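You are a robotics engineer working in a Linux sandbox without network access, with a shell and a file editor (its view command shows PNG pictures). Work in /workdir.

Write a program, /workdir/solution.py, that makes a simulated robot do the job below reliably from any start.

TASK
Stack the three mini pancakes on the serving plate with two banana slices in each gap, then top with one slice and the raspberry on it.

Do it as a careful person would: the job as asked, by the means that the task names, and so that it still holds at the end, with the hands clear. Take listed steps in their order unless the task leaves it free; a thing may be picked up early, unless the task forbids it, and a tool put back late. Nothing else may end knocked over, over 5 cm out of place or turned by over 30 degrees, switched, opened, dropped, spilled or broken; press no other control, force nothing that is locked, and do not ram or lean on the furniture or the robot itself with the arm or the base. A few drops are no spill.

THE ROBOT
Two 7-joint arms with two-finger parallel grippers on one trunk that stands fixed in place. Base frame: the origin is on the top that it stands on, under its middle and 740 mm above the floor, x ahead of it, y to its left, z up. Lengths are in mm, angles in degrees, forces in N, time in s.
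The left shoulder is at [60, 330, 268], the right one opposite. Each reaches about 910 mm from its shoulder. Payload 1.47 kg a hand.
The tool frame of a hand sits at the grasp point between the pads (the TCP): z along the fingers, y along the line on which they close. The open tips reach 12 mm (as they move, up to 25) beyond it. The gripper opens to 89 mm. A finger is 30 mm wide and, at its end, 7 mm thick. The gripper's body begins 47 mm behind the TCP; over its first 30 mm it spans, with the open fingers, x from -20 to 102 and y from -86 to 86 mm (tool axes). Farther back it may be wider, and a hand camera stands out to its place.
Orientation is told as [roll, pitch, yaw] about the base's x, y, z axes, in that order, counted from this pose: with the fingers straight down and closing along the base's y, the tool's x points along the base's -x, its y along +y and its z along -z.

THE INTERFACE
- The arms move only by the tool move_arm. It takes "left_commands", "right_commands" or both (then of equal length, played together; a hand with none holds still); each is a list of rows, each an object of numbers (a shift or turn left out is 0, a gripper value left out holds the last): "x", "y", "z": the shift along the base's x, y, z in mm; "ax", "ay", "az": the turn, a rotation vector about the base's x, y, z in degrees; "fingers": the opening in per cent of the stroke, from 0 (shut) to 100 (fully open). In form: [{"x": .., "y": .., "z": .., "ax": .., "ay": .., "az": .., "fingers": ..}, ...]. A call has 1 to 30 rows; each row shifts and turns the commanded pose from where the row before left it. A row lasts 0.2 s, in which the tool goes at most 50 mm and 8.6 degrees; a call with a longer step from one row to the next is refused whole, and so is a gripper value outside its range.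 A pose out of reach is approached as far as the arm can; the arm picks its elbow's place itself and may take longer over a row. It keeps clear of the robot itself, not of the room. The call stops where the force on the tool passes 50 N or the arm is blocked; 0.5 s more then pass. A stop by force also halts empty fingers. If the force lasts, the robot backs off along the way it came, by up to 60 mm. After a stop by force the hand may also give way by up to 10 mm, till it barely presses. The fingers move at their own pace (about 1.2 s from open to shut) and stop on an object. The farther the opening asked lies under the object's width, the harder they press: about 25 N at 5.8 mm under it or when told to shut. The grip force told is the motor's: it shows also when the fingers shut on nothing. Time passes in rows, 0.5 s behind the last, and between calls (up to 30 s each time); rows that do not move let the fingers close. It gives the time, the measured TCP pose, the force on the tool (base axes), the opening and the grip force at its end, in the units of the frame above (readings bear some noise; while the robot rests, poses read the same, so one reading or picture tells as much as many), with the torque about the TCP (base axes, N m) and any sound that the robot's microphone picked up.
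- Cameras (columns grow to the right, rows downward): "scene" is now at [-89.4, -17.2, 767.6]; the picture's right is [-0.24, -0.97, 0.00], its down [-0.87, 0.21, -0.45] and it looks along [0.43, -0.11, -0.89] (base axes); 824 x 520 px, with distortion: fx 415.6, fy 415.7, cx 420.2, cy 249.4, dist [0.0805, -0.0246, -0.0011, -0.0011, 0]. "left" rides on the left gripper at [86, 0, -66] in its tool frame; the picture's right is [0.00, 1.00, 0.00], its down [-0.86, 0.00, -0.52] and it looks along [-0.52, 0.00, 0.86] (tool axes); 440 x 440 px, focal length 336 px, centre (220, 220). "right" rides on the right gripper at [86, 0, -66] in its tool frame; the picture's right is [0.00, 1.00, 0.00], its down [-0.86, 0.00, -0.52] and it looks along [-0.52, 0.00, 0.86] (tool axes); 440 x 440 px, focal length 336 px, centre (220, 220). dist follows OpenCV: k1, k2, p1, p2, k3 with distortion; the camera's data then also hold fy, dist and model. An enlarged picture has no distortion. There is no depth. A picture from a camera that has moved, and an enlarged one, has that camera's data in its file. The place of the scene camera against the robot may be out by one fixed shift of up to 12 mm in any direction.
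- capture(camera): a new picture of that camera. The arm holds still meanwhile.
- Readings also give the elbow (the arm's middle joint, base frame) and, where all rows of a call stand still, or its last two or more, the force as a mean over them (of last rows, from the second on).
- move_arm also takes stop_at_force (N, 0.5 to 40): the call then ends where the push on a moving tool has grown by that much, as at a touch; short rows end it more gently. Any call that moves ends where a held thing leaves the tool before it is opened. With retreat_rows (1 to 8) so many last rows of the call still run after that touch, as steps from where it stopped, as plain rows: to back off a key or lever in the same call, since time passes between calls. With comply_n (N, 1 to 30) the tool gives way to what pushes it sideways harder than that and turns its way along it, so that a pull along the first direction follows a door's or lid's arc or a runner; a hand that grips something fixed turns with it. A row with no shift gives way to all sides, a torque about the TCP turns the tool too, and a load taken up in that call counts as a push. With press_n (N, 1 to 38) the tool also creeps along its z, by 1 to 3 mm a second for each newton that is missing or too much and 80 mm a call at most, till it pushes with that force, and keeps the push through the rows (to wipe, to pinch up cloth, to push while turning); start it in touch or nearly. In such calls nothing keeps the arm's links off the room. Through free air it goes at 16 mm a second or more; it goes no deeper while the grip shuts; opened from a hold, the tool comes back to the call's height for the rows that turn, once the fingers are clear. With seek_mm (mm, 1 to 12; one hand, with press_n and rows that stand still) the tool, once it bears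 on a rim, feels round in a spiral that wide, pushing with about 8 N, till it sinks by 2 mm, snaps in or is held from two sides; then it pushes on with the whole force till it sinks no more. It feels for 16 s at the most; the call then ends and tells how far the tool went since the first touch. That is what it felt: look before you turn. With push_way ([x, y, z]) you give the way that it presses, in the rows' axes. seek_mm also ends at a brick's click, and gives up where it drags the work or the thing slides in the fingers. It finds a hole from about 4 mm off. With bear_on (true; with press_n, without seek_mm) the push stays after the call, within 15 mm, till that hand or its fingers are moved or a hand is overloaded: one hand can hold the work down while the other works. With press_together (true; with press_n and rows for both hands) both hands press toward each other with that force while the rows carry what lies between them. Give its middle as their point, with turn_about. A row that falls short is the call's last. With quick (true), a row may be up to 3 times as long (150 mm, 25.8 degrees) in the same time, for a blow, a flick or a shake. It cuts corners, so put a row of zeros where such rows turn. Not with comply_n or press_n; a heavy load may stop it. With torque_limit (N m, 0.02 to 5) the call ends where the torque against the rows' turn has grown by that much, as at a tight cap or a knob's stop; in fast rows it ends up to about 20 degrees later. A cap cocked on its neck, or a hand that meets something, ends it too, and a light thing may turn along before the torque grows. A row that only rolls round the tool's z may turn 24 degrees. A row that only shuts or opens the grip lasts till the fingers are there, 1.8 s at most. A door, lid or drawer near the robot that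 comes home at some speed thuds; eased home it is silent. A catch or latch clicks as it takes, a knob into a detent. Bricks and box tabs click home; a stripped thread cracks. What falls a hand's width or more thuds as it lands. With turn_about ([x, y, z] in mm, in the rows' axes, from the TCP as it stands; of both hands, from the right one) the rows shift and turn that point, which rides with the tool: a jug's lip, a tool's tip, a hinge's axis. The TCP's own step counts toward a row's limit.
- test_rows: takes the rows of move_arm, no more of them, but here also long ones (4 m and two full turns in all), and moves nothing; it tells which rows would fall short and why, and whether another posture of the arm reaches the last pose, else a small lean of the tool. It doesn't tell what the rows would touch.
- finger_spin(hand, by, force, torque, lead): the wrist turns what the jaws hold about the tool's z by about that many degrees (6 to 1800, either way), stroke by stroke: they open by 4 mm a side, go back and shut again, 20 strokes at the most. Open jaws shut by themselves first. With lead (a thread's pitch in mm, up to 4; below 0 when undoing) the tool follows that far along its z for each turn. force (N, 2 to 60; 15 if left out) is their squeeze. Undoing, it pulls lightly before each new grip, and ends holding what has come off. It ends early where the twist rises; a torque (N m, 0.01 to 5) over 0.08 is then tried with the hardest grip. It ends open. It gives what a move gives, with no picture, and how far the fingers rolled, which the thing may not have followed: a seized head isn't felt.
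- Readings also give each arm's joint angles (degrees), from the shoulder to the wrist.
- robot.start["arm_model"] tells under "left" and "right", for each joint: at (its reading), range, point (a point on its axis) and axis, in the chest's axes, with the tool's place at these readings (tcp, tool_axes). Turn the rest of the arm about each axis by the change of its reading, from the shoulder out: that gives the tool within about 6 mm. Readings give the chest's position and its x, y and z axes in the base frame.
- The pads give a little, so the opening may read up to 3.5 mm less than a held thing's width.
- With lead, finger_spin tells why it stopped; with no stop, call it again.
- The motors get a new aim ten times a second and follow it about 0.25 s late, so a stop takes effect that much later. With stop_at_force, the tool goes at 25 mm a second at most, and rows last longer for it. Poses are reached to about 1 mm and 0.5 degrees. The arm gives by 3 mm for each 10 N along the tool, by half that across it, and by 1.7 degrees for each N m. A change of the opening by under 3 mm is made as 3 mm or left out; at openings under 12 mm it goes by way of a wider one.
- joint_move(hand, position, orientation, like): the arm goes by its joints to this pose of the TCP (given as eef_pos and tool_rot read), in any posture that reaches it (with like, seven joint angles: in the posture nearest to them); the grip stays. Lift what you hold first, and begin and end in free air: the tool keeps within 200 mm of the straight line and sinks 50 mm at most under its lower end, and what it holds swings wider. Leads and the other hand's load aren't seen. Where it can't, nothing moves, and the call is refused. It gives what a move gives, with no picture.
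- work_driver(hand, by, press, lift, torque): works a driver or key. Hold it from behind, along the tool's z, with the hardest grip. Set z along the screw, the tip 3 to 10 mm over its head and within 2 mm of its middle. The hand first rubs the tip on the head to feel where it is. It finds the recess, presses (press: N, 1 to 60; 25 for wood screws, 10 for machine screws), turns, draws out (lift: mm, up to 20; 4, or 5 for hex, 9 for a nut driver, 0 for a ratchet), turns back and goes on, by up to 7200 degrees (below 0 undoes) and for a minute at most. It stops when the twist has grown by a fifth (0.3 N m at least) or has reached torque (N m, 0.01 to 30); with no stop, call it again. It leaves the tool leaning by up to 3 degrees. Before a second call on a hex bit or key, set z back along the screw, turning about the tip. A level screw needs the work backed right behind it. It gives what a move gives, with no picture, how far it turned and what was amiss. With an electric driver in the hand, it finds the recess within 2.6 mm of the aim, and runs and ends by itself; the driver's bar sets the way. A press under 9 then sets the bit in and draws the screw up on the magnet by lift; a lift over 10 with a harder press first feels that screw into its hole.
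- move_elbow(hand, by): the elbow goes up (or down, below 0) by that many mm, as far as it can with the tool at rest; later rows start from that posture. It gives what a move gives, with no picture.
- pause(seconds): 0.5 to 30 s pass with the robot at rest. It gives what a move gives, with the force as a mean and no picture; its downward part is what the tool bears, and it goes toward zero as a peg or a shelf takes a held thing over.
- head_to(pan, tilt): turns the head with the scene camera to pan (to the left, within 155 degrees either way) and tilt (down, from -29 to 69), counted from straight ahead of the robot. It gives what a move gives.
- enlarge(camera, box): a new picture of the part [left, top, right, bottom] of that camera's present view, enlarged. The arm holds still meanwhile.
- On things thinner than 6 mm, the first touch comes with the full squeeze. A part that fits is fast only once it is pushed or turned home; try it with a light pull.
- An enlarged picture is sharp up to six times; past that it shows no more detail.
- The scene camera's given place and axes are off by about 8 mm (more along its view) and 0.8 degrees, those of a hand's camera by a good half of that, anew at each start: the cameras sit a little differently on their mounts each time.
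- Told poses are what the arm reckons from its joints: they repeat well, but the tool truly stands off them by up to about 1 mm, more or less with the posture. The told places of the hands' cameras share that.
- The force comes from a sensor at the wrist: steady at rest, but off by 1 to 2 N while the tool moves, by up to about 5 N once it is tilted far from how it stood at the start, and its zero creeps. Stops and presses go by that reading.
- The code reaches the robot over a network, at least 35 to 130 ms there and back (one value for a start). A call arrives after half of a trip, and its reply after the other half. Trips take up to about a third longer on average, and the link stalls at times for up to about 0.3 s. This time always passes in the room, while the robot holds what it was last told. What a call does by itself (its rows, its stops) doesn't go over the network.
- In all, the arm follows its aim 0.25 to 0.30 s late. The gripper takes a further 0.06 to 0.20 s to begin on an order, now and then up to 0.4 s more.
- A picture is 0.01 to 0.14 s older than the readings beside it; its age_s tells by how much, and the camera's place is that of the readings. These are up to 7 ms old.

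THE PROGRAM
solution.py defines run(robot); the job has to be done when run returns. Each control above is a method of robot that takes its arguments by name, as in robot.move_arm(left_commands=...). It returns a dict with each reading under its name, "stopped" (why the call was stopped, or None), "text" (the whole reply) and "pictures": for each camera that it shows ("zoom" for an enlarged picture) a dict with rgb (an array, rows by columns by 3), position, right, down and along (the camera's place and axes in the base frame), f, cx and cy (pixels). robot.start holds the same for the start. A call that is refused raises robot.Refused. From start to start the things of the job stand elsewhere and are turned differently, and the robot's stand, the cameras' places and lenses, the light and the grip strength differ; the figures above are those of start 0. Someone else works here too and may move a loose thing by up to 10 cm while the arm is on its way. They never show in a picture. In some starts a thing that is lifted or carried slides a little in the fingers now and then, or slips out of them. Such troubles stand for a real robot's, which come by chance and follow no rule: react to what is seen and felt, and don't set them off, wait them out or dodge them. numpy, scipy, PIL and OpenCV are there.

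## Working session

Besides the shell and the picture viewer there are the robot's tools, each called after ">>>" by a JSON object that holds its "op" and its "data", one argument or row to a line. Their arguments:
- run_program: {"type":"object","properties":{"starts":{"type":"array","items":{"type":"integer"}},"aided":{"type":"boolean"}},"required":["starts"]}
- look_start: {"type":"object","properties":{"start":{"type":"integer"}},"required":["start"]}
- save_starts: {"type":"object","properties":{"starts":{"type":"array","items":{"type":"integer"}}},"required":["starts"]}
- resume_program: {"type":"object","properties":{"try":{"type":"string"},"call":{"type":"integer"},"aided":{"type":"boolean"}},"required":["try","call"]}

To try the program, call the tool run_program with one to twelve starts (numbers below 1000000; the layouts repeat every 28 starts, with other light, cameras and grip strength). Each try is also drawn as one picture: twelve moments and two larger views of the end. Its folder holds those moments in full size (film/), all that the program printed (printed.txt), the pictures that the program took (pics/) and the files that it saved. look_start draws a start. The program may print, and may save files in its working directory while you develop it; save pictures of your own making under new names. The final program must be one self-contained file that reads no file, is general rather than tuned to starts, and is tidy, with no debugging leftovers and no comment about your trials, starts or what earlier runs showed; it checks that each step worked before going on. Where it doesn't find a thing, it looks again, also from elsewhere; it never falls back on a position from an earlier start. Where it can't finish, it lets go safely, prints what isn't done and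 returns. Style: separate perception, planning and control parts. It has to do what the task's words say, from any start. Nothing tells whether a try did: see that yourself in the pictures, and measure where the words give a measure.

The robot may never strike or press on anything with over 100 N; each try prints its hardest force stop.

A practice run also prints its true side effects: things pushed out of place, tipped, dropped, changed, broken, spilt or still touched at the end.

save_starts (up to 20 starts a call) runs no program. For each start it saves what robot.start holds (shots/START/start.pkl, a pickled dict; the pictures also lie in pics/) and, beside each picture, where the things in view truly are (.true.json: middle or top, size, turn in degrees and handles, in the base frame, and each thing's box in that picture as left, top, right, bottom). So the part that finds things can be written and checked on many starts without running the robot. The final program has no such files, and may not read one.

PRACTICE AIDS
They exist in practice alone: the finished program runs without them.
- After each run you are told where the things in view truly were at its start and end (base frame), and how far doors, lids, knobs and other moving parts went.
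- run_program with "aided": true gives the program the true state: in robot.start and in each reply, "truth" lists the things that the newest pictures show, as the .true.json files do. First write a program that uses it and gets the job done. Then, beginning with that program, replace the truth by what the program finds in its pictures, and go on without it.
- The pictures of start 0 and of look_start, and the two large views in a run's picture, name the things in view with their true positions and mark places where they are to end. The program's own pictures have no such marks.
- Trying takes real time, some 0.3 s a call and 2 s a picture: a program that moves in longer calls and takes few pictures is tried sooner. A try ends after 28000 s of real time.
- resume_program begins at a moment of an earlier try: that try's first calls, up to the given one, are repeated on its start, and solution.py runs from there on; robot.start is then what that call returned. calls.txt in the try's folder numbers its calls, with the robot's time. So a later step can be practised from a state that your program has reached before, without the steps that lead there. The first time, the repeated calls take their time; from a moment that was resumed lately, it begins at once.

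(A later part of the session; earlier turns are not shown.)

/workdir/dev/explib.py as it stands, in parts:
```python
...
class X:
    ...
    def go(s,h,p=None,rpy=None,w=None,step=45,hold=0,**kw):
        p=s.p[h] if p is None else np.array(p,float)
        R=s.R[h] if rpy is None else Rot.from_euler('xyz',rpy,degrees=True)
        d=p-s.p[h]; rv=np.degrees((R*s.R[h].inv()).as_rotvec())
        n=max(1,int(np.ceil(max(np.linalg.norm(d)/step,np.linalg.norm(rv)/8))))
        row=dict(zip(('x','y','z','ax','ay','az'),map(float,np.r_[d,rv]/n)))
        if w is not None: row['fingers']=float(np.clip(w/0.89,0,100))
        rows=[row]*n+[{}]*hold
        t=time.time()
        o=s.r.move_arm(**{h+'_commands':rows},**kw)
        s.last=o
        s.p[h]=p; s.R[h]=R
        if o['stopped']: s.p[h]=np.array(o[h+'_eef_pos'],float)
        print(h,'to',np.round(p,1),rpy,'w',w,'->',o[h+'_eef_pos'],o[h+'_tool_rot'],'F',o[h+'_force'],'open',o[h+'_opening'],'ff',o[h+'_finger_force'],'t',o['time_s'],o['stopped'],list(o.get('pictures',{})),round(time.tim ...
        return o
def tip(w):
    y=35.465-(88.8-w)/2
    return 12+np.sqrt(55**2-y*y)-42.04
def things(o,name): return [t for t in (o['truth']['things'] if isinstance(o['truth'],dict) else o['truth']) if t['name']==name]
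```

```bash
cd /workdir; ls runs runs/003_start1 runs/003_start1/pics | head -40; cut -c1-260 runs/003_start1/printed.txt | head -120; head -5 runs/003_start1/calls.txt | cut -c1-300
```

```text
runs:
003_start1

runs/003_start1:
calls.txt
film
film.png
pics
printed.txt
solution.py

runs/003_start1/pics:
000_left.json
000_left.png
000_right.json
000_right.png
000_scene.json
000_scene.png
['Refused', 'start']
[{'name': 'mini pancake', 'centre': [234.0, 175.0, 20.0], 'size': [58.0, 58.0, 11.0], 'yaw': 112.0, 'tilt': 0, 'foot_top_z': [14.0, 25.0]}, {'name': 'mini pancake', 'centre': [372.0, 206.0, 20.0], 'size': [58.0, 58.0, 11.0], 'yaw': -24.0, 'tilt': 0, 'foot_top_
left to [330. 200. 300.] None w None -> [330.5, 199.6, 300.7] [0.0, 0.0, 0.0] F [-0.3, 0.0, 0.1] open 89.0 ff 0.0 t 2.6 None [] 1.7
time_s: 2.6
left_eef_pos: [330.5, 199.6, 300.7]
left_tool_rot: [0.0, 0.0, 0.0]
left_force: [-0.3, 0.0, 0.1]
left_moment: [0.0, -0.04, 0.0]
left_opening: 89.0
left_finger_force: 0.0
left_joint angles: [35.3, -35.7, -7.1, 136.4, -4.3, 79.1, -149.7]
left_elbow: [-41.0, 410.1, 536.0]
right_eef_pos: [363.0, -466.3, 330.2]
right_tool_rot: [0.0, 0.0, 0.0]
right_force: [-0.1, -0.1, -0.2]
right_moment: [0.02, -0.01, 0.0]
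right_opening: 89.0
right_finger_force: 0.1
right_joint angles: [-55.0, -31.7, 22.9, 126.7, 12.0, 83.1, 143.4]
right_elbow: [11.8, -226.0, 543.1]
left joints allow a turn about the tool's z of: [110.0, -360.0]
chest position: [0.2, 0.2, 268.0]
chest axes: [[1.0, 0.0, 0.0], [0.0, 1.0, 0.0], [0.0, 0.0, 1.0]]
dict_keys(['stopped', 'text', 'time_s', 'left_eef_pos', 'left_tool_rot', 'left_force', 'left_moment', 'left_opening', 'left_finger_force', 'left_joint angles', 'left_elbow', 'right_eef_pos', 'right_tool_rot', 'right_force', 'right_moment', 'right_opening', 'ri
left to [310. 100.  55.] None w 89 -> [310.0, 99.0, 55.7] [0.0, 0.0, 0.0] F [-0.4, 0.1, -0.2] open 89.0 ff 0.0 t 5.3 None [] 1.7
left to [310. 100.  20.] None w None -> [310.0, 98.7, 26.3] [0.0, 0.0, 0.0] F [-0.1, 0.0, 0.5] open 89.0 ff 0.7 t 9.3 stopped in row 17 (left hand): the force on the tool changed by as much as was asked; the commanded pose now lies on the row's line, as far al
time_s: 9.3
left_eef_pos: [310.0, 98.7, 26.3]
left_tool_rot: [0.0, 0.0, 0.0]
left_force: [-0.1, 0.0, 0.5]
left_moment: [0.02, -0.03, 0.01]
left_opening: 89.0
left_finger_force: 0.7
left_joint angles: [42.0, 1.7, 0.7, 155.6, -0.1, 22.7, -137.2]
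left_elbow: [105.0, 289.2, 558.9]
right_eef_pos: [363.0, -466.3, 330.2]
right_tool_rot: [0.0, 0.0, 0.0]
right_force: [0.0, -0.1, -0.1]
right_moment: [0.02, 0.0, 0.0]
right_opening: 89.0
right_finger_force: 0.1
right_joint angles: [-55.0, -31.7, 22.9, 126.6, 12.0, 83.1, 143.4]
right_elbow: [11.8, -226.0, 543.1]
left joints allow a turn about the tool's z 
left to [310. 100.  55.] None w 58 -> [310.0, 100.2, 54.8] [0.0, 0.0, 0.0] F [-0.2, -0.1, 0.1] open 57.9 ff 0.0 t 11.1 None [] 1.4
left to [310. 100.  20.] None w None -> [310.1, 100.2, 35.5] [0.0, 0.0, 0.0] F [-0.2, -0.3, 0.4] open 57.9 ff 0.5 t 14.1 stopped in row 12 (left hand): the force on the tool changed by as much as was asked; the commanded pose now lies on the row's line, as far
time_s: 14.1
left_eef_pos: [310.1, 100.2, 35.5]
left_tool_rot: [0.0, 0.0, 0.0]
left_force: [-0.2, -0.3, 0.4]
left_moment: [0.03, -0.02, 0.01]
left_opening: 57.9
left_finger_force: 0.5
left_joint angles: [41.7, -0.4, 0.9, 155.8, 0.0, 24.6, -137.4]
left_elbow: [97.0, 296.0, 560.8]
right_eef_pos: [363.0, -466.3, 330.2]
right_tool_rot: [0.0, 0.0, 0.0]
right_force: [0.0, 0.0, 0.0]
right_moment: [0.0, 0.0, 0.0]
right_opening: 89.0
right_finger_force: 0.0
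right_joint angles: [-55.0, -31.7, 22.9, 126.6, 12.0, 83.1, 143.4]
right_elbow: [11.8, -226.0, 543.1]
left joints allow a turn about the tool's z o
left to [310. 100.  55.] None w 27 -> [310.4, 100.3, 55.3] [0.1, 0.1, 0.0] F [-0.1, -0.2, 0.1] open 26.2 ff 0.1 t 16.5 None [] 1.7
left to [310. 100.  20.] None w None -> [310.0, 100.3, 39.0] [0.1, 0.1, 0.0] F [-0.2, -0.1, 0.5] open 26.2 ff 0.1 t 19.2 stopped in row 10 (left hand): the force on the tool changed by as much as was asked; the commanded pose now lies on the row's line, as far
time_s: 19.2
left_eef_pos: [310.0, 100.3, 39.0]
left_tool_rot: [0.1, 0.1, 0.0]
left_force: [-0.2, -0.1, 0.5]
left_moment: [0.03, -0.01, 0.01]
left_opening: 26.2
left_finger_force: 0.1
left_joint angles: [41.5, -1.2, 1.1, 155.7, 0.0, 25.5, -137.4]
left_elbow: [94.1, 298.0, 562.0]
right_eef_pos: [363.0, -466.2, 330.2]
right_tool_rot: [0.0, 0.0, 0.0]
right_force: [0.0, 0.0, 0.0]
right_moment: [0.0, -0.01, 0.0]
right_opening: 89.0
right_finger_force: 0.2
right_joint angles: [-55.0, -31.7, 22.9, 126.6, 12.0, 83.1, 143.4]
right_elbow: [11.8, -226.0, 543.1]
left joints allow a turn about the tool's z
left to [234. 175. 120.] None w 89 -> [233.6, 175.7, 119.5] [-0.2, -0.2, 0.1] F [-0.2, -0.3, 0.2] open 89.0 ff 0.0 t 20.4 None [] 1.1
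left to [234.  175.   36.9] None w 70 -> [233.7, 175.1, 37.4] [0.0, 0.0, 0.0] F [-0.1, -0.5, -0.1] open 70.1 ff 0.1 t 21.4 None [] 0.8
left to [234.  175.   36.9] None w 66 -> [233.8, 175.2, 37.1] [-0.1, -0.1, 0.0] F [-0.3, -0.4, 0.0] open 65.9 ff 0.0 t 22.7 None [] 0.8
left to [234.  175.   36.9] None w 62 -> [233.8, 175.2, 37.0] [-0.1, -0.1, 0.0] F [-0.2, -0.3, 0.0] open 62.1 ff 0.2 t 23.9 None [] 1.1
left to [234.  175.   36.9] None w 58.5 -> [233.8, 175.2, 37.0] [-0.1, -0.1, 0.0] F [-0.3, -0.3, 0.0] open 57.9 ff 0.1 t 25.2 None [] 1.0
left to [234.  175.   36.9] None w 62 -> [233.8, 175.2, 37.0] [-0.1, -0.1, 0.0] F [-0.2, -0.3, 0.2] open 62.1 ff 0.1 t 26.6 None [] 0.9
left to [234.  175.   36.9] None w 58 -> [233.8, 175.2, 36.9] [-0.1, -0.1, 0.0] F [-0.3, -0.5, 0.0] open 57.9 ff 0.1 t 27.8 None [] 0.8
left to [234.  175.   36.9] None w 62 -> [233.8, 175.2, 36.9] [-0.1, -0.1, 0.0] F [-0.2, -0.3, 0.1] open 62.1 ff 0.1 t 29.3 None [] 1.2
left to [234.  175.   36.9] None w 57.5 -> [233.8, 175.2, 36.9] [-0.1, -0.1, 0.0] F [-0.1, -0.4, 0.1] open 57.9 ff 0.1 t 30.7 None [] 0.9
left to [234.  175.   36.9] None w 62 -> [233.9, 175.2, 36.8] [-0.1, -0.1, 0.0] F [-0.2, -0.4, 0.2] open 62.1 ff 0.0 t 32.1 None [] 1.0
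left to [234.  175.   36.9] None w 57 -> [233.9, 175.2, 36.9] [-0.1, -0.1, 0.0] F [-0.1, -0.3, 0.5] open 57.3 ff 0.4 t 33.6 None [] 1.8
left to [234.  175.   36.9] None w 62 -> [233.9, 175.1, 36.8] [-0.1, -0.1, 0.0] F [-0.2, -0.3, 0.1] open 62.1 ff 0.1 t 35.0 None [] 1.7
left to [234.  175.   36.9] None w 56 -> [234.0, 175.1, 37.1] [-0.1, -0.1, 0.0] F [-0.3, -0.1, 0.3] open 61.1 ff 1.8 t 36.7 stopped in row 3 (left hand): the held thing left the tool; the commanded pose is now the measured one [] 2.2
left to [234.  175.1  37.1] None w 62 -> [233.9, 175.1, 37.1] [-0.1, -0.1, 0.0] F [-0.3, 0.0, 0.3] open 61.4 ff 0.1 t 38.1 None [] 1.6
left to [234.  175.1  37.1] None w 55 -> [233.8, 175.0, 37.5] [-0.1, -0.1, 0.0] F [-0.5, 0.1, 1.6] open 55.0 ff 1.1 t 39.6 None [] 1.8
left to [234.  175.1  37.1] None w 62 -> [233.8, 175.0, 37.4] [-0.1, -0.1, 0.0] F [-0.3, 0.0, 0.2] open 62.4 ff 0.2 t 41.2 None [] 2.1
left to [234.  175.1  37.1] None w 54 -> [234.0, 174.8, 37.1] [-0.1, -0.1, 0.0] F [-0.1, -0.2, 1.2] open 54.7 ff 1.0 t 43.3 stopped in row 3 (left hand): the held thing left the tool; the commanded pose is now the measured one [] 2.8
left to [234. 175. 100.] None w None -> [233.6, 175.6, 99.3] [-0.2, -0.2, 0.0] F [0.0, -0.3, -0.2] open 54.7 ff 1.8 t 44.3 None [] 1.2
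[{'name': 'mini pancake', 'centre': [234.0, 176.0, 82.0], 'size': [58.0, 58.0, 11.0], 'yaw': 112.0, 'tilt': 0, 'foot_top_z': [76.0, 87.0]}, {'name': 'mini pancake', 'centre': [372.0, 206.0, 20.0], 'size': [58.0, 58.0, 11.0], 'yaw': -24.0, 'tilt': 0, 'foot_top_
left to [234.  175.   37.4] None w None -> [234.3, 175.0, 37.0] [0.0, 0.0, 0.0] F [0.0, 0.0, -0.1] open 54.7 ff 1.7 t 45.4 None [] 1.1
left to [234.  175.   37.4] None w 70 -> [233.8, 175.2, 37.0] [-0.1, -0.1, 0.0] F [-0.1, -0.3, 0.0] open 69.4 ff 0.1 t 47.2 None [] 2.1
left to [234. 175. 150.] None w None -> [234.3, 175.4, 149.7] [-0.2, -0.2, 0.0] F [-0.3, -0.3, 0.1] open 69.4 ff 0.1 t 48.5 None [] 0.8
right to [ 306. -439.  120.] None w 45 -> [305.7, -438.6, 120.2] [0.1, 0.1, -0.1] F [-0.1, 0.0, -0.2] open 45.1 ff 0.0 t 50.1 None [] 1.1
right to [ 306.  -439.    40.3] None w 40 -> [307.4, -440.1, 44.4] [-0.3, -0.2, -0.2] F [-1.4, -2.3, 8.7] open 41.3 ff 2.0 t 51.1 None [] 1.1
right to [ 306.  -439.    40.3] None w 32 -> [308.2, -440.6, 44.3] [-0.7, -0.4, -0.2] F [-0.8, -2.3, 9.4] open 33.6 ff 1.4 t 52.5 None [] 2.4
right to [ 306.  -439.    40.3] None w 28 -> [308.3, -441.0, 44.6] [-0.6, -0.8, -0.3] F [0.0, -2.2, 8.9] open 28.5 ff 1.5 t 54.0 None [] 2.1
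right to [ 306.  -439.    40.3] None w 32 -> [308.8, -441.2, 46.1] [-1.0, -1.0, -0.2] F [0.1, 0.0, 0.1] open 31.7 ff 0.0 t 56.3 None [] 3.1
right to [ 306.  -439.    40.3] None w 27 -> [308.9, -441.2, 46.3] [-1.0, -1.1, -0.2] F [0.3, 0.1, 0.6] open 26.9 ff 0.0 t 57.8 None [] 2.2
right to [ 306.  -439.    40.3] None w 32 -> [308.9, -441.2, 46.2] [-1.0, -1.1, -0.2] F [0.2, 0.2, 0.0] open 31.7 ff 0.0 t 59.2 None [] 1.3
right to [ 306.  -439.    40.3] None w 26 -> [308.9, -441.2, 46.3] [-1.0, -1.1, -0.2] F [0.1, -0.1, 0.4] open 25.9 ff 0.8 t 60.6 None [] 1.8
right to [ 306.  -439.    40.3] None w 32 -> [308.9, -441.2, 46.2] [-1.0, -1.1, -0.2] F [0.1, 0.0, 0.1] open 32.0 ff 0.0 t 62.0 None [] 1.6
right to [ 306.  -439.    40.3] None w 25 -> [308.9, -441.0, 46.8] [-0.9, -0.9, -0.2] F [0.1, 0.6, 3.9] open 25.3 ff 0.1 t 64.0 None [] 3.1
right to [ 306.  -439.    40.3] None w 32 -> [309.2, -440.8, 46.7] [-1.0, -1.0, -0.2] F [0.0, 0.7, 3.1] open 32.3 ff 0.0 t 65.5 None [] 2.3
right to [ 306.  -439.    40.3] None w 24 -> [309.0, -441.4, 47.0] [-1.2, -1.1, -0.2] F [0.0, -0.2, 4.7] open 24.3 ff 0.4 t 67.1 None [] 2.7
right to [ 306. -439.  100.] None w None -> [305.6, -438.5, 99.9] [-0.1, -0.1, -0.2] F [0.0, 0.0, 0.0] open 24.3 ff 0.2 t 68.1 None [] 2.2
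[{'name': 'banana slice', 'centre': [406.0, -539.0, 19.0], 'size': [27.0, 26.0, 10.0], 'yaw': 63.0, 'tilt': 0, 'foot_top_z': [14.0, 24.0]}, {'name': 'banana slice', 'centre': [434.0, -454.0, 19.0], 'size': [27.0, 26.0, 10.0], 'yaw': 31.0, 'tilt': 0, 'foot_top_
1 2.6 s move_arm
2 5.3 s move_arm
3 9.3 s move_arm
4 11.1 s move_arm
5 14.1 s move_arm
```

View /workdir/runs/003_start1/film.png

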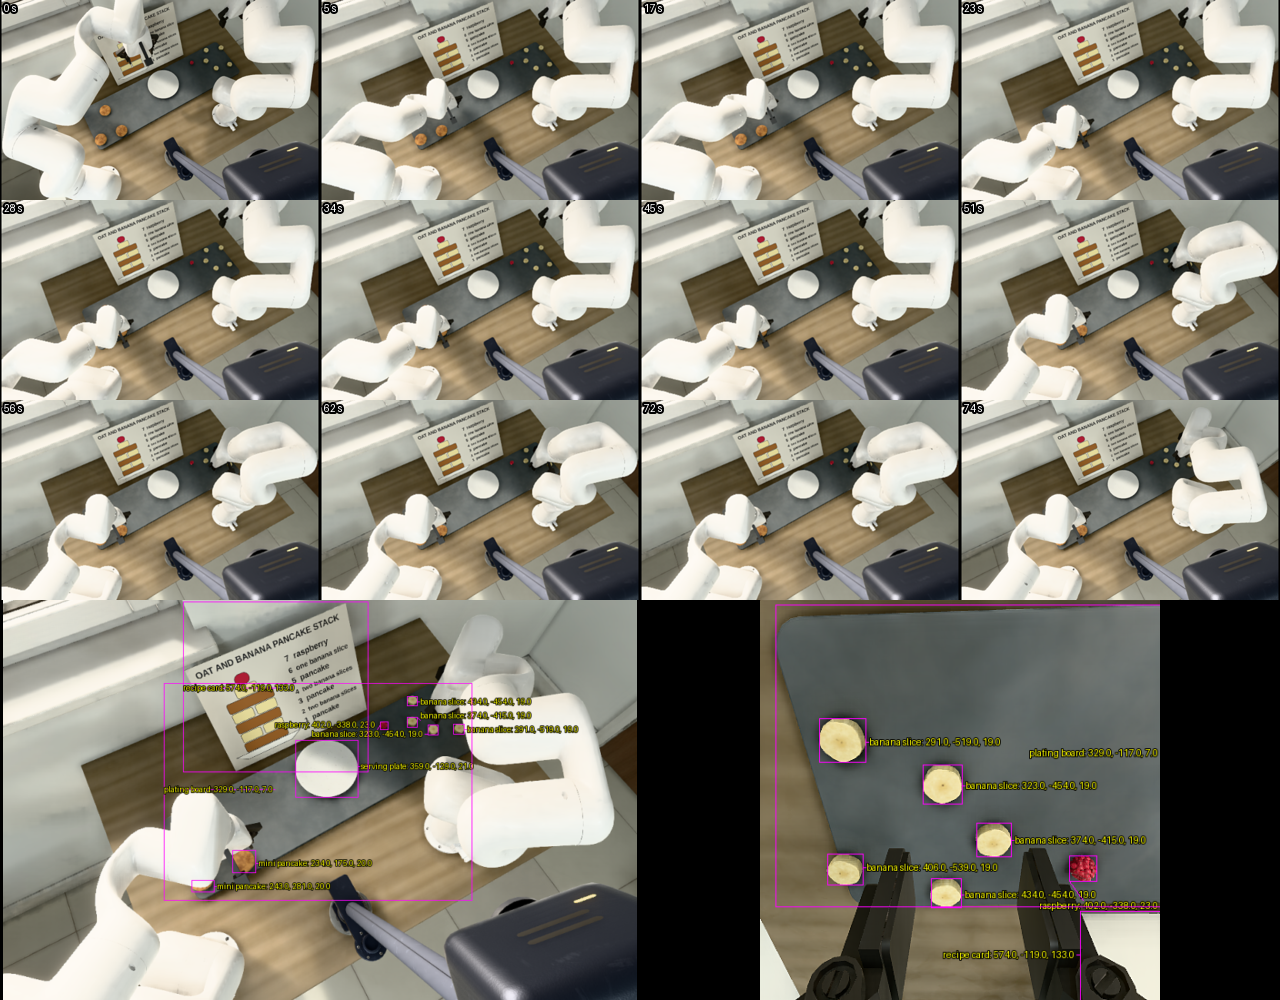

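```bash
cd /workdir; cat >> dev/explib.py <<'EOF'
BASE={'left':np.array([60.,330.]),'right':np.array([60.,-330.])}
def rot(az,tilt=0.):
    """camera side toward azimuth az; tilt>0 leans the wrist to the camera side"""
    return Rot.from_euler('z',az-180,degrees=True)*Rot.from_euler('y',-tilt,degrees=True)
def rpy(az,tilt=0.): return [round(float(v),2) for v in rot(az,tilt).as_euler('xyz',degrees=True)]
def rows_to(p0,R0_,p1,R1):
    d=np.array(p1,float)-p0; rv=np.degrees((R1*R0_.inv()).as_rotvec())
    return dict(zip(('x','y','z','ax','ay','az'),map(float,np.r_[d,rv])))
def brief(o,h): print('   J',o[h+'_joint angles'],'elbow',o[h+'_elbow'])
EOF
cat dev/explib.py > solution.py; cat >> solution.py <<'EOF'
def run(robot):
    x=X(robot)
    x.go('left',[330,200,300],rpy(-120)); brief(x.last,'left')
    x.go('right',[330,-400,250],rpy(-100)); brief(x.last,'right')
    x.go('right',[330,-400,250],rpy(-15)); brief(x.last,'right')
    first=True
    for r in (135,150,175,200,220,250):
      for rel,tilt in ((0,0),(90,0),(-90,0),(0,10),(0,15),(0,20),(0,25)):
        a=-15
        p=np.r_[BASE['right']+r*np.array([np.cos(np.radians(a)),np.sin(np.radians(a))]),100]
        R=rot(a+rel,tilt)
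        t=time.time()
        o=robot.test_rows(right_commands=[rows_to(x.p['right'],x.R['right'],x.p['right'],R),rows_to(x.p['right'],R,p,R),{'z':-60}])
        if first: print(o); first=False
        print(r,rel,tilt,o['text'][:330].replace('\n',' | '),round(time.time()-t,1))
    robot.capture(camera='right')
    x.go('right',[330,-400,300],rpy(-15,-31)); brief(x.last,'right')
    robot.capture(camera='right')
    x.go('right',[374,-415,110],rpy(-15),w=55); brief(x.last,'right')
    robot.capture(camera='right')
    x.go('right',[374,-415,75],rpy(-15),w=55)
    o=robot.capture(camera='right')
    print(o.keys())
    b=min(things(o,'banana slice'),key=lambda t:np.hypot(t['centre'][0]-374,t['centre'][1]+415)); print(b)
    c=b['centre']
    x.go('right',[c[0],c[1],70],w=45)
    x.go('right',[c[0],c[1],15.5+tip(24)],step=5)
    robot.capture(camera='right')
    o=robot.enlarge(camera='right',box=[140,220,300,380])
    print({k:(v if k!='rgb' else v.shape) for k,v in o['pictures']['zoom'].items()})
    for w in (30,26,23,20):
        x.go('right',w=w,hold=3)
    x.go('right',[c[0],c[1],90]); o=robot.capture(camera='right')
    print(things(o,'banana slice'))
    x.go('right',[c[0],c[1],16+tip(24)],step=10)
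    x.go('right',w=40,hold=3)
    x.go('right',[c[0],c[1],100])
    x.go('right',[402,-338,80],rpy(-60))
    o=robot.capture(camera='right')
    c=things(o,'raspberry')[0]['centre']
    x.go('right',[c[0],c[1],70])
    x.go('right',[c[0],c[1],17+tip(24)],step=5)
    robot.capture(camera='right')
    o=robot.enlarge(camera='right',box=[140,220,300,380])
    for w in (25,21,18,15):
        x.go('right',w=w,hold=3)
    x.go('right',[c[0],c[1],90]); o=robot.capture(camera='right')
    print(things(o,'raspberry'))
    x.go('right',[c[0],c[1],17.5+tip(24)],step=10)
    x.go('right',w=40,hold=3)
    x.go('right',[c[0],c[1],150])
    x.go('right',[300,-500,250])
    x.go('left',[359,-129,120],rpy(-150),w=89); brief(x.last,'left')
    robot.capture(camera='left')
    x.go('left',[359,-129,60],rpy(-150),w=20,hold=4)
    robot.capture(camera='left')
    x.go('left',[359,-129,30],step=1.5,stop_at_force=3)
    x.go('left',[359,-129,130],w=89)
    x.go('left',[234,175,100],rpy(-90)); brief(x.last,'left')
    robot.capture(camera='left')
    x.go('left',[234,175,15.5+tip(53)],w=75,step=10)
    robot.capture(camera='left')
    for w in (60,56,53,50):
        x.go('left',w=w,hold=3)
    x.go('left',[234,175,100])
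    robot.capture(camera='left')
    x.go('left',[234,175,16+tip(53)],step=10)
    x.go('left',w=75,hold=3)
    x.go('left',[234,175,150])
EOF
```

```text
(no output)
```

>>> {"op": "run_program", "data": {
  "starts": [1],
  "aided": true
}}

```text
start 1: the program ran to its end; ended at 79 s after 100 calls; force stops 0; side effects: none; picture: runs/004_start1/film.png
truly, at the start (base frame, mm): mini pancake middle [234.0, 175.0, 20.0], turned 112.0 degrees; mini pancake middle [372.0, 206.0, 20.0], turned -24.0 degrees; mini pancake middle [243.0, 281.0, 20.0], turned 20.0 degrees; banana slice middle [406.0, -539.0, 19.0], turned 63.0 degrees; banana slice middle [434.0, -454.0, 19.0], turned 31.0 degrees; banana slice middle [291.0, -519.0, 19.0], turned -134.0 degrees; banana slice middle [306.0, -439.0, 19.0], turned -61.0 degrees; banana slice middle [374.0, -415.0, 19.0], turned 45.0 degrees; raspberry middle [402.0, -338.0, 23.0], turned -113.0 degrees; serving plate middle [359.0, -129.0, 21.0], turned 7.0 degrees; recipe card middle [574.0, -119.0, 133.0], turned -90.0 degrees; plating board middle [329.0, -117.0, 7.0], turned -88.0 degrees
truly, at the end (base frame, mm): mini pancake middle [234.0, 175.0, 20.0], turned 112.0 degrees; mini pancake middle [372.0, 206.0, 20.0], turned -24.0 degrees; mini pancake middle [243.0, 281.0, 20.0], turned 20.0 degrees; banana slice middle [406.0, -539.0, 19.0], turned 63.0 degrees; banana slice middle [434.0, -454.0, 19.0], turned 31.0 degrees; banana slice middle [291.0, -519.0, 19.0], turned -134.0 degrees; banana slice middle [306.0, -439.0, 19.0], turned -61.0 degrees; banana slice middle [374.0, -415.0, 19.0], turned 45.0 degrees; raspberry middle [402.0, -338.0, 23.0], turned -113.0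 degrees; serving plate middle [359.0, -129.0, 21.0], turned 7.0 degrees; plating board middle [329.0, -117.0, 7.0], turned -88.0 degrees; recipe card middle [574.0, -119.0, 133.0], turned -90.0 degrees
38.7, 150.5] [0.1, -0.1, 120.0] F [-0.1, 0.0, 0.0] open 39.7 ff 0.0 t 48.6 None [] 0.8
right to [ 300. -500.  250.] None w None -> [301.3, -500.3, 250.9] [0.2, -0.1, 120.0] F [0.1, 0.1, 0.0] open 39.7 ff 0.1 t 51.0 None [] 1.6
left to [ 359. -129.  120.] [0.0, 0.0, 30.0] w 89 -> [358.7, -129.2, 120.3] [0.1, -0.3, 30.0] F [-0.2, 0.0, 0.0] open 89.0 ff 0.1 t 53.5 None [] 1.9
   J [44.3, 22.2, 14.1, 107.1, -7.1, 51.7, -88.1] elbow [164.0, 211.2, 520.0]
left to [ 359. -129.   60.] [0.0, 0.0, 30.0] w 20 -> [358.3, -128.9, 60.4] [-0.1, -0.1, 30.1] F [-0.2, -0.1, -0.1] open 20.5 ff 0.2 t 55.5 None [] 1.2
left to [ 359. -129.   30.] None w None -> [359.0, -129.8, 44.0] [-0.1, 0.0, 30.1] F [-0.4, -0.4, 0.6] open 20.5 ff 0.0 t 58.9 stopped in row 14 (left hand): the force on the tool changed by as much as was asked; the commanded pose now lies on the row's line, as far along as the tool got [] 2.9
left to [ 359. -129.  130.] None w 89 -> [358.7, -128.1, 129.9] [-0.1, 0.2, 30.1] F [-0.3, -0.3, -0.1] open 88.3 ff 0.1 t 60.5 None [] 1.7
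left to [234. 175. 100.] [0.0, 0.0, 90.0] w None -> [233.5, 176.1, 98.8] [-0.2, 0.0, 90.2] F [0.0, -0.2, -0.1] open 88.3 ff 0.0 t 62.9 None [] 1.4
   J [33.8, -39.6, 10.1, 173.2, 8.6, 46.1, -54.2] elbow [-66.9, 404.0, 527.1]
left to [234.  175.   37.6] None w 75 -> [233.2, 176.2, 37.3] [-0.2, -0.1, 90.2] F [-0.2, -0.4, 0.0] open 74.2 ff 0.1 t 65.0 None [] 1.3
left to [234.  175.   37.6] None w 60 -> [233.2, 176.2, 37.4] [-0.2, -0.1, 90.1] F [-0.2, -0.3, -0.1] open 59.5 ff 0.1 t 66.9 None [] 2.0
left to [234.  175.   37.6] None w 56 -> [233.2, 176.1, 37.7] [-0.2, -0.1, 90.1] F [-0.3, -0.2, 0.8] open 56.0 ff 0.9 t 68.4 None [] 2.0
left to [234.  175.   37.6] None w 53 -> [232.9, 176.0, 38.0] [-0.2, -0.1, 90.1] F [-0.4, -0.2, 1.3] open 54.1 ff 1.6 t 70.0 None [] 2.7
left to [234.  175.   37.6] None w 50 -> [233.3, 175.8, 37.9] [-0.2, -0.1, 90.1] F [-0.5, 0.2, 2.5] open 51.8 ff 3.6 t 72.2 None [] 3.4
left to [234. 175. 100.] None w None -> [233.3, 176.2, 99.6] [-0.2, -0.1, 90.2] F [-0.2, -0.1, -0.5] open 51.5 ff 3.2 t 73.2 None [] 1.6
left to [234.  175.   38.1] None w None -> [233.6, 176.0, 38.2] [-0.2, -0.1, 90.2] F [-0.4, -0.5, 0.1] open 51.5 ff 3.3 t 75.3 None [] 2.2
left to [234.  175.   38.1] None w 75 -> [233.5, 176.1, 38.2] [-0.2, -0.1, 90.1] F [-0.3, -0.4, 0.3] open 75.2 ff 0.1 t 77.4 None [] 2.0
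left to [234. 175. 150.] None w None -> [233.3, 175.4, 150.1] [-0.4, 0.0, 90.2] F [-0.2, -0.1, -0.3] open 75.2 ff 0.1 t 78.6 None [] 1.1
```

```bash
cd /workdir; ls runs/004_start1/pics | grep png | tr '\n' ' '; head -90 runs/004_start1/printed.txt | sed 's/stopped.*//' | cut -c1-420 | grep -v "^\[{'name" 
```

```text
000_left.png 000_right.png 000_scene.png 048_right.png 050_right.png 052_right.png 055_right.png 058_right.png 059_zoom.png 067_right.png 073_right.png 076_right.png 077_zoom.png 084_right.png 092_left.png 094_left.png 099_left.png 102_left.png 109_left.png left to [330. 200. 300.] [0.0, 0.0, 60.0] w None -> [329.4, 200.4, 300.6] [0.0, -0.1, 60.1] F [-1.0, -0.2, 0.1] open 89.0 ff 0.0 t 2.3 None [] 1.4
   J [28.7, -35.7, -2.1, 136.7, -1.4, 79.0, -92.7] elbow [-52.0, 393.0, 537.1]
right to [ 330. -400.  250.] [0.0, 0.0, 80.0] w None -> [330.2, -400.1, 250.3] [0.0, -0.2, 80.0] F [0.1, 0.0, 0.1] open 89.0 ff 0.0 t 5.3 None [] 1.7
   J [-30.2, -40.7, 12.4, 147.2, 8.6, 73.1, 76.8] elbow [-66.2, -244.0, 524.0]
right to [ 330. -400.  250.] [0.0, 0.0, 165.0] w None -> [330.1, -400.3, 250.1] [-0.1, 0.0, 164.9] F [0.0, -0.1, 0.0] open 89.0 ff 0.1 t 8.1 None [] 1.9
   J [-9.3, -39.9, -4.3, 147.4, -2.8, 72.4, 3.3] elbow [-86.1, -310.0, 527.0]
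{'
135 0 0 right hand would fall short: row 2, 3 (row 2: joint 2, 4 at its end (1 is at the shoulder); short by 4.0 mm and 0.0 degrees; another posture of the arm reaches the last pose) 0.2
135 90 0 right hand would fall short: row 2, 3 (row 2: the arm would meet the robot's body; short by 31.0 mm and 0.0 degrees; no clear posture reaches the last pose from here) 0.4
135 -90 0 right hand would fall short: row 2, 3 (row 2: the arm would meet the robot's body; short by 31.0 mm and 0.0 degrees; no clear posture reaches the last pose from here) 0.4
135 0 10 every row is in reach 0.1
135 0 15 every row is in reach 0.1
135 0 20 every row is in reach 0.1
135 0 25 every row is in reach 0.1
150 0 0 right hand would fall short: row 3 (row 3: joint 2, 4 at its end (1 is at the shoulder); short by 45.0 mm and 0.0 degrees; another posture of the arm reaches the last pose) 0.2
150 90 0 right hand would fall short: row 2, 3 (row 2: the arm would meet the robot's body; short by 9.0 mm and 0.0 degrees; no clear posture reaches the last pose from here; it does with the tool turned by [4.0, 14.0, 0.0] degrees about the base axes) 0.3
150 -90 0 right hand would fall short: row 2, 3 (row 2: the arm would meet the robot's body; short by 22.0 mm and 0.0 degrees; no clear posture reaches the last pose from here; it does with the tool turned by [-7.0, 13.0, 0.0] degrees about the base axes) 0.3
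150 0 10 every row is in reach 0.1
150 0 15 every row is in reach 0.1
150 0 20 every row is in reach 0.1
150 0 25 every row is in reach 0.1
175 0 0 every row is in reach 0.1
175 90 0 every row is in reach 0.1
175 -90 0 every row is in reach 0.3
175 0 10 every row is in reach 0.1
175 0 15 every row is in reach 0.1
175 0 20 every row is in reach 0.1
175 0 25 every row is in reach 0.1
200 0 0 every row is in reach 0.1
200 90 0 every row is in reach 0.1
200 -90 0 every row is in reach 0.3
200 0 10 every row is in reach 0.1
200 0 15 every row is in reach 0.1
200 0 20 every row is in reach 0.1
200 0 25 every row is in reach 0.1
220 0 0 every row is in reach 0.1
220 90 0 every row is in reach 0.4
220 -90 0 every row is in reach 0.1
220 0 10 every row is in reach 0.1
220 0 15 every row is in reach 0.1
220 0 20 every row is in reach 0.1
220 0 25 every row is in reach 0.1
250 0 0 every row is in reach 0.1
250 90 0 every row is in reach 0.1
250 -90 0 every row is in reach 0.1
250 0 10 every row is in reach 0.1
250 0 15 every row is in reach 0.1
250 0 20 every row is in reach 0.1
250 0 25 every row is in reach 0.1
right to [ 330. -400.  300.] [0.0, 31.0, 165.0] w None -> [329.3, -400.3, 300.8] [0.1, 31.1, 164.9] F [-0.1, 0.0, -0.1] open 89.0 ff 0.0 t 12.8 None [] 0.9
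   J [-10.7, -71.1, -2.5, 163.9, -4.8, 56.2, 4.5] elbow [-195.7, -283.9, 412.0]
right to [ 374. -415.  110.] [0.0, 0.0, 165.0] w 55 -> [374.1, -414.9, 109.5] [0.1, 0.1, 164.9] F [0.1, -0.1, 0.2] open 54.7 ff 0.0 t 14.6 None [] 1.1
   J [-8.8, -16.9, -6.6, 155.8, -3.0, 41.0, 2.3] elbow [23.9, -331.1, 563.8]
right to [ 374. -415.   75.] [0.0, 0.0, 165.0] w 55 -> [373.5, -414.9, 75.1] [0.1, 0.1, 164.9] F [-0.1, 0.0, 0.0] open 54.7 ff 0.0 t 15.7 None [] 0.6
dict_keys(['
{'name': 'banana slice', 'centre': [374.0, -415.0, 19.0], 'size': [27.0, 26.0, 10.0], 'yaw': 45.0, 'tilt': 0, 'foot_top_z': [14.0, 24.0]}
right to [ 374. -415.   70.] None w 45 -> [373.9, -414.9, 69.6] [0.1, 0.1, 164.9] F [-0.1, 0.0, 0.1] open 44.8 ff 0.1 t 17.2 None [] 0.8
right to [ 374.  -415.    40.4] None w None -> [374.0, -415.1, 40.2] [0.1, 0.1, 164.9] F [0.0, 0.1, 0.2] open 44.8 ff 0.1 t 19.0 None [] 1.0
{'position': array([ 457.2, -437.9,  107.7]), 'right': array([-0.2601, -0.9656,  0.0016]), 'down': array([-0.8271,  0.2237,  0.5156]), 'along': array([-0.4982,  0.1328, -0.8568]), 'f': 922.9, 'cx': 220.0, 'cy': 0.0, 'age_s': 0.123, 'rgb': (440, 440, 3)}
right to [ 374.  -415.    40.4] None w 30 -> [373.9, -415.1, 40.3] [0.1, 0.1, 164.9] F [-0.1, 0.1, 0.1] open 30.1 ff 0.1 t 21.0 None [] 1.1
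right to [ 374.  -415.    40.4] None w 26 -> [374.0, -415.1, 40.3] [0.1, 0.1, 164.9] F [-0.1, 0.1, 0.2] open 26.2 ff 0.3 t 22.4 None [] 2.1
right to [ 374.  -415.    40.4] None w 23 -> [374.0, -415.1, 40.4] [0.1, 0.1, 164.9] F [-0.1, 0.1, 0.5] open 23.7 ff 3.0 t 24.2 None [] 2.4
right to [ 374.  -415.    40.4] None w 20 -> [374.0, -415.1, 40.4] [0.1, 0.1, 164.9] F [-0.1, 0.0, 0.3] open 22.4 ff 5.2 t 25.9 None [] 2.3
right to [ 374. -415.   90.] None w None -> [373.0, -414.8, 90.1] [0.1, 0.1, 164.9] F [0.1, 0.0, -0.2] open 22.4 ff 5.5 t 26.9 None [] 1.2
right to [ 374.  -415.    40.9] None w None -> [373.9, -415.1, 40.7] [0.1, 0.0, 164.9] F [0.0, -0.1, 0.1] open 22.4 ff 5.4 t 28.6 None [] 1.7
right to [ 374.  -415.    40.9] None w 40 -> [373.8, -415.1, 40.7] [0.1, 0.1, 164.9] F [0.0, -0.1, 0.2] open 40.0 ff 0.1 t 30.4 None [] 1.8
right to [ 374. -415.  100.] None w None -> [373.9, -415.0, 100.5] [0.1, 0.2, 164.9] F [0.3, 0.1, -0.3] open 40.0 ff 0.1 t 31.5 None [] 0.7
right to [ 402. -338.   80.] [0.0, 0.0, 120.0] w None -> [402.3, -338.0, 80.2] [0.2, 0.0, 120.1] F [0.0, -0.1, -0.1] open 40.0 ff 0.1 t 33.3 None [] 1.2
right to [ 402. -338.   70.] None w None -> [402.2, -338.0, 70.4] [0.2, -0.1, 120.0] F [-0.1, -0.2, -0.1] open 40.0 ff 0.1 t 34.2 None [] 0.6
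right to [ 402.  -338.    41.9] None w None -> [402.7, -338.2, 42.4] [0.2, -0.1, 120.0] F [0.1, 0.1, 0.1] open 40.0 ff 0.0 t 36.1 None [] 1.2
right to [ 402.  -338.    41.9] None w 25 -> [402.6, -338.2, 42.4] [0.2, -0.1, 120.0] F [0.0, 0.0, 0.2] open 25.0 ff 0.0 t 38.1 None [] 1.2
right to [ 402.  -338.    41.9] None w 21 -> [402.6, -338.2, 42.4] [0.2, -0.1, 120.0] F [0.1, 0.0, 0.3] open 20.8 ff 0.3 t 39.5 None [] 1.7
right to [ 402.  -338.    41.9] None w 18 -> [402.6, -338.2, 42.4] [0.2, -0.1, 120.0] F [0.0, 0.0, 0.2] open 19.5 ff 3.1 t 41.1 None [] 2.9
right to [ 402.  -338.    41.9] None w 15 -> [402.6, -338.2, 42.4] [0.2, -0.1, 120.0] F [0.0, 0.0, 0.2] open 17.6 ff 5.7 t 42.8 None [] 2.9
right to [ 402. -338.   90.] None w None -> [401.5, -338.1, 90.7] [0.1, 0.0, 120.0] F [0.1, -0.1, -0.2] open 17.6 ff 5.3 t 43.8 None [] 1.5
right to [ 402.  -338.    42.4] None w None -> [401.7, -338.2, 42.6] [0.2, -0.1, 120.0] F [-0.2, -0.1, 0.0] open 17.6 ff 4.9 t 45.5 None [] 2.1
right to [ 402.  -338.    42.4] None w 40 -> [401.6, -338.2, 42.6] [0.2, -0.1, 120.0] F [0.0, -0.2, 0.1] open 39.7 ff 0.0 t 47.4 None [] 2.1
right to [ 402. -338.  150.] None w None -> [401.8, -338.7, 150.5] [0.1, -0.1, 120.0] F [-0.1, 0.0, 0.0] open 39.7 ff 0.0 t 48.6 None [] 0.8
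right to [ 300. -500.  250.] None w None -> [301.3, -500.3, 250.9] [0.2, -0.1, 120.0] F [0.1, 0.1, 0.0] open 39.7 ff 0.1 t 51.0 None [] 1.6
left to [ 359. -129.  120.] [0.0, 0.0, 30.0] w 89 -> [358.7, -129.2, 120.3] [0.1, -0.3, 30.0] F [-0.2, 0.0, 0.0] open 89.0 ff 0.1 t 53.5 None [] 1.9
   J [44.3, 22.2, 14.1, 107.1, -7.1, 51.7, -88.1] elbow [164.0, 211.2, 520.0]
left to [ 359. -129.   60.] [0.0, 0.0, 30.0] w 20 -> [358.3, -128.9, 60.4] [-0.1, -0.1, 30.1] F [-0.2, -0.1, -0.1] open 20.5 ff 0.2 t 55.5 None [] 1.2
left to [ 359. -129.   30.] None w None -> [359.0, -129.8, 44.0] [-0.1, 0.0, 30.1] F [-0.4, -0.4, 0.6] open 20.5 ff 0.0 t 58.9 
left to [ 359. -129.  130.] None w 89 -> [358.7, -128.1, 129.9] [-0.1, 0.2, 30.1] F [-0.3, -0.3, -0.1] open 88.3 ff 0.1 t 60.5 None [] 1.7
left to [234. 175. 100.] [0.0, 0.0, 90.0] w None -> [233.5, 176.1, 98.8] [-0.2, 0.0, 90.2] F [0.0, -0.2, -0.1] open 88.3 ff 0.0 t 62.9 None [] 1.4
   J [33.8, -39.6, 10.1, 173.2, 8.6, 46.1, -54.2] elbow [-66.9, 404.0, 527.1]
left to [234.  175.   37.6] None w 75 -> [233.2, 176.2, 37.3] [-0.2, -0.1, 90.2] F [-0.2, -0.4, 0.0] open 74.2 ff 0.1 t 65.0 None [] 1.3
left to [234.  175.   37.6] None w 60 -> [233.2, 176.2, 37.4] [-0.2, -0.1, 90.1] F [-0.2, -0.3, -0.1] open 59.5 ff 0.1 t 66.9 None [] 2.0
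```

```bash
cd /workdir; cat > dev/mont.py <<'EOF'
import sys,cv2,numpy as np,os
out,cols,size=sys.argv[1],int(sys.argv[2]),int(sys.argv[3])
ims=[]
for f in sys.argv[4:]:
    im=cv2.imread(f); h,w=im.shape[:2]; s=size/max(h,w)
    im=cv2.resize(im,None,fx=s,fy=s,interpolation=cv2.INTER_AREA)
    c=np.zeros((size,size,3),np.uint8); c[:im.shape[0],:im.shape[1]]=im[:size,:size]
    p=f.split('/'); cv2.putText(c,(p[-3][-9:]+' ' if len(p)>2 else '')+p[-1][:-4],(3,14),0,0.45,(0,255,255),1); ims.append(c)
while len(ims)%cols: ims.append(np.zeros_like(ims[0]))
cv2.imwrite(out,np.vstack([np.hstack(ims[i:i+cols]) for i in range(0,len(ims),cols)]))
EOF
cd runs/004_start1/pics; python3 /workdir/dev/mont.py /workdir/view/a.png 4 440 048_right.png 050_right.png 055_right.png 058_right.png 059_zoom.png 067_right.png 077_zoom.png 092_left.png 094_left.png 099_left.png 102_left.png 109_left.png
```

```text
(no output)
```

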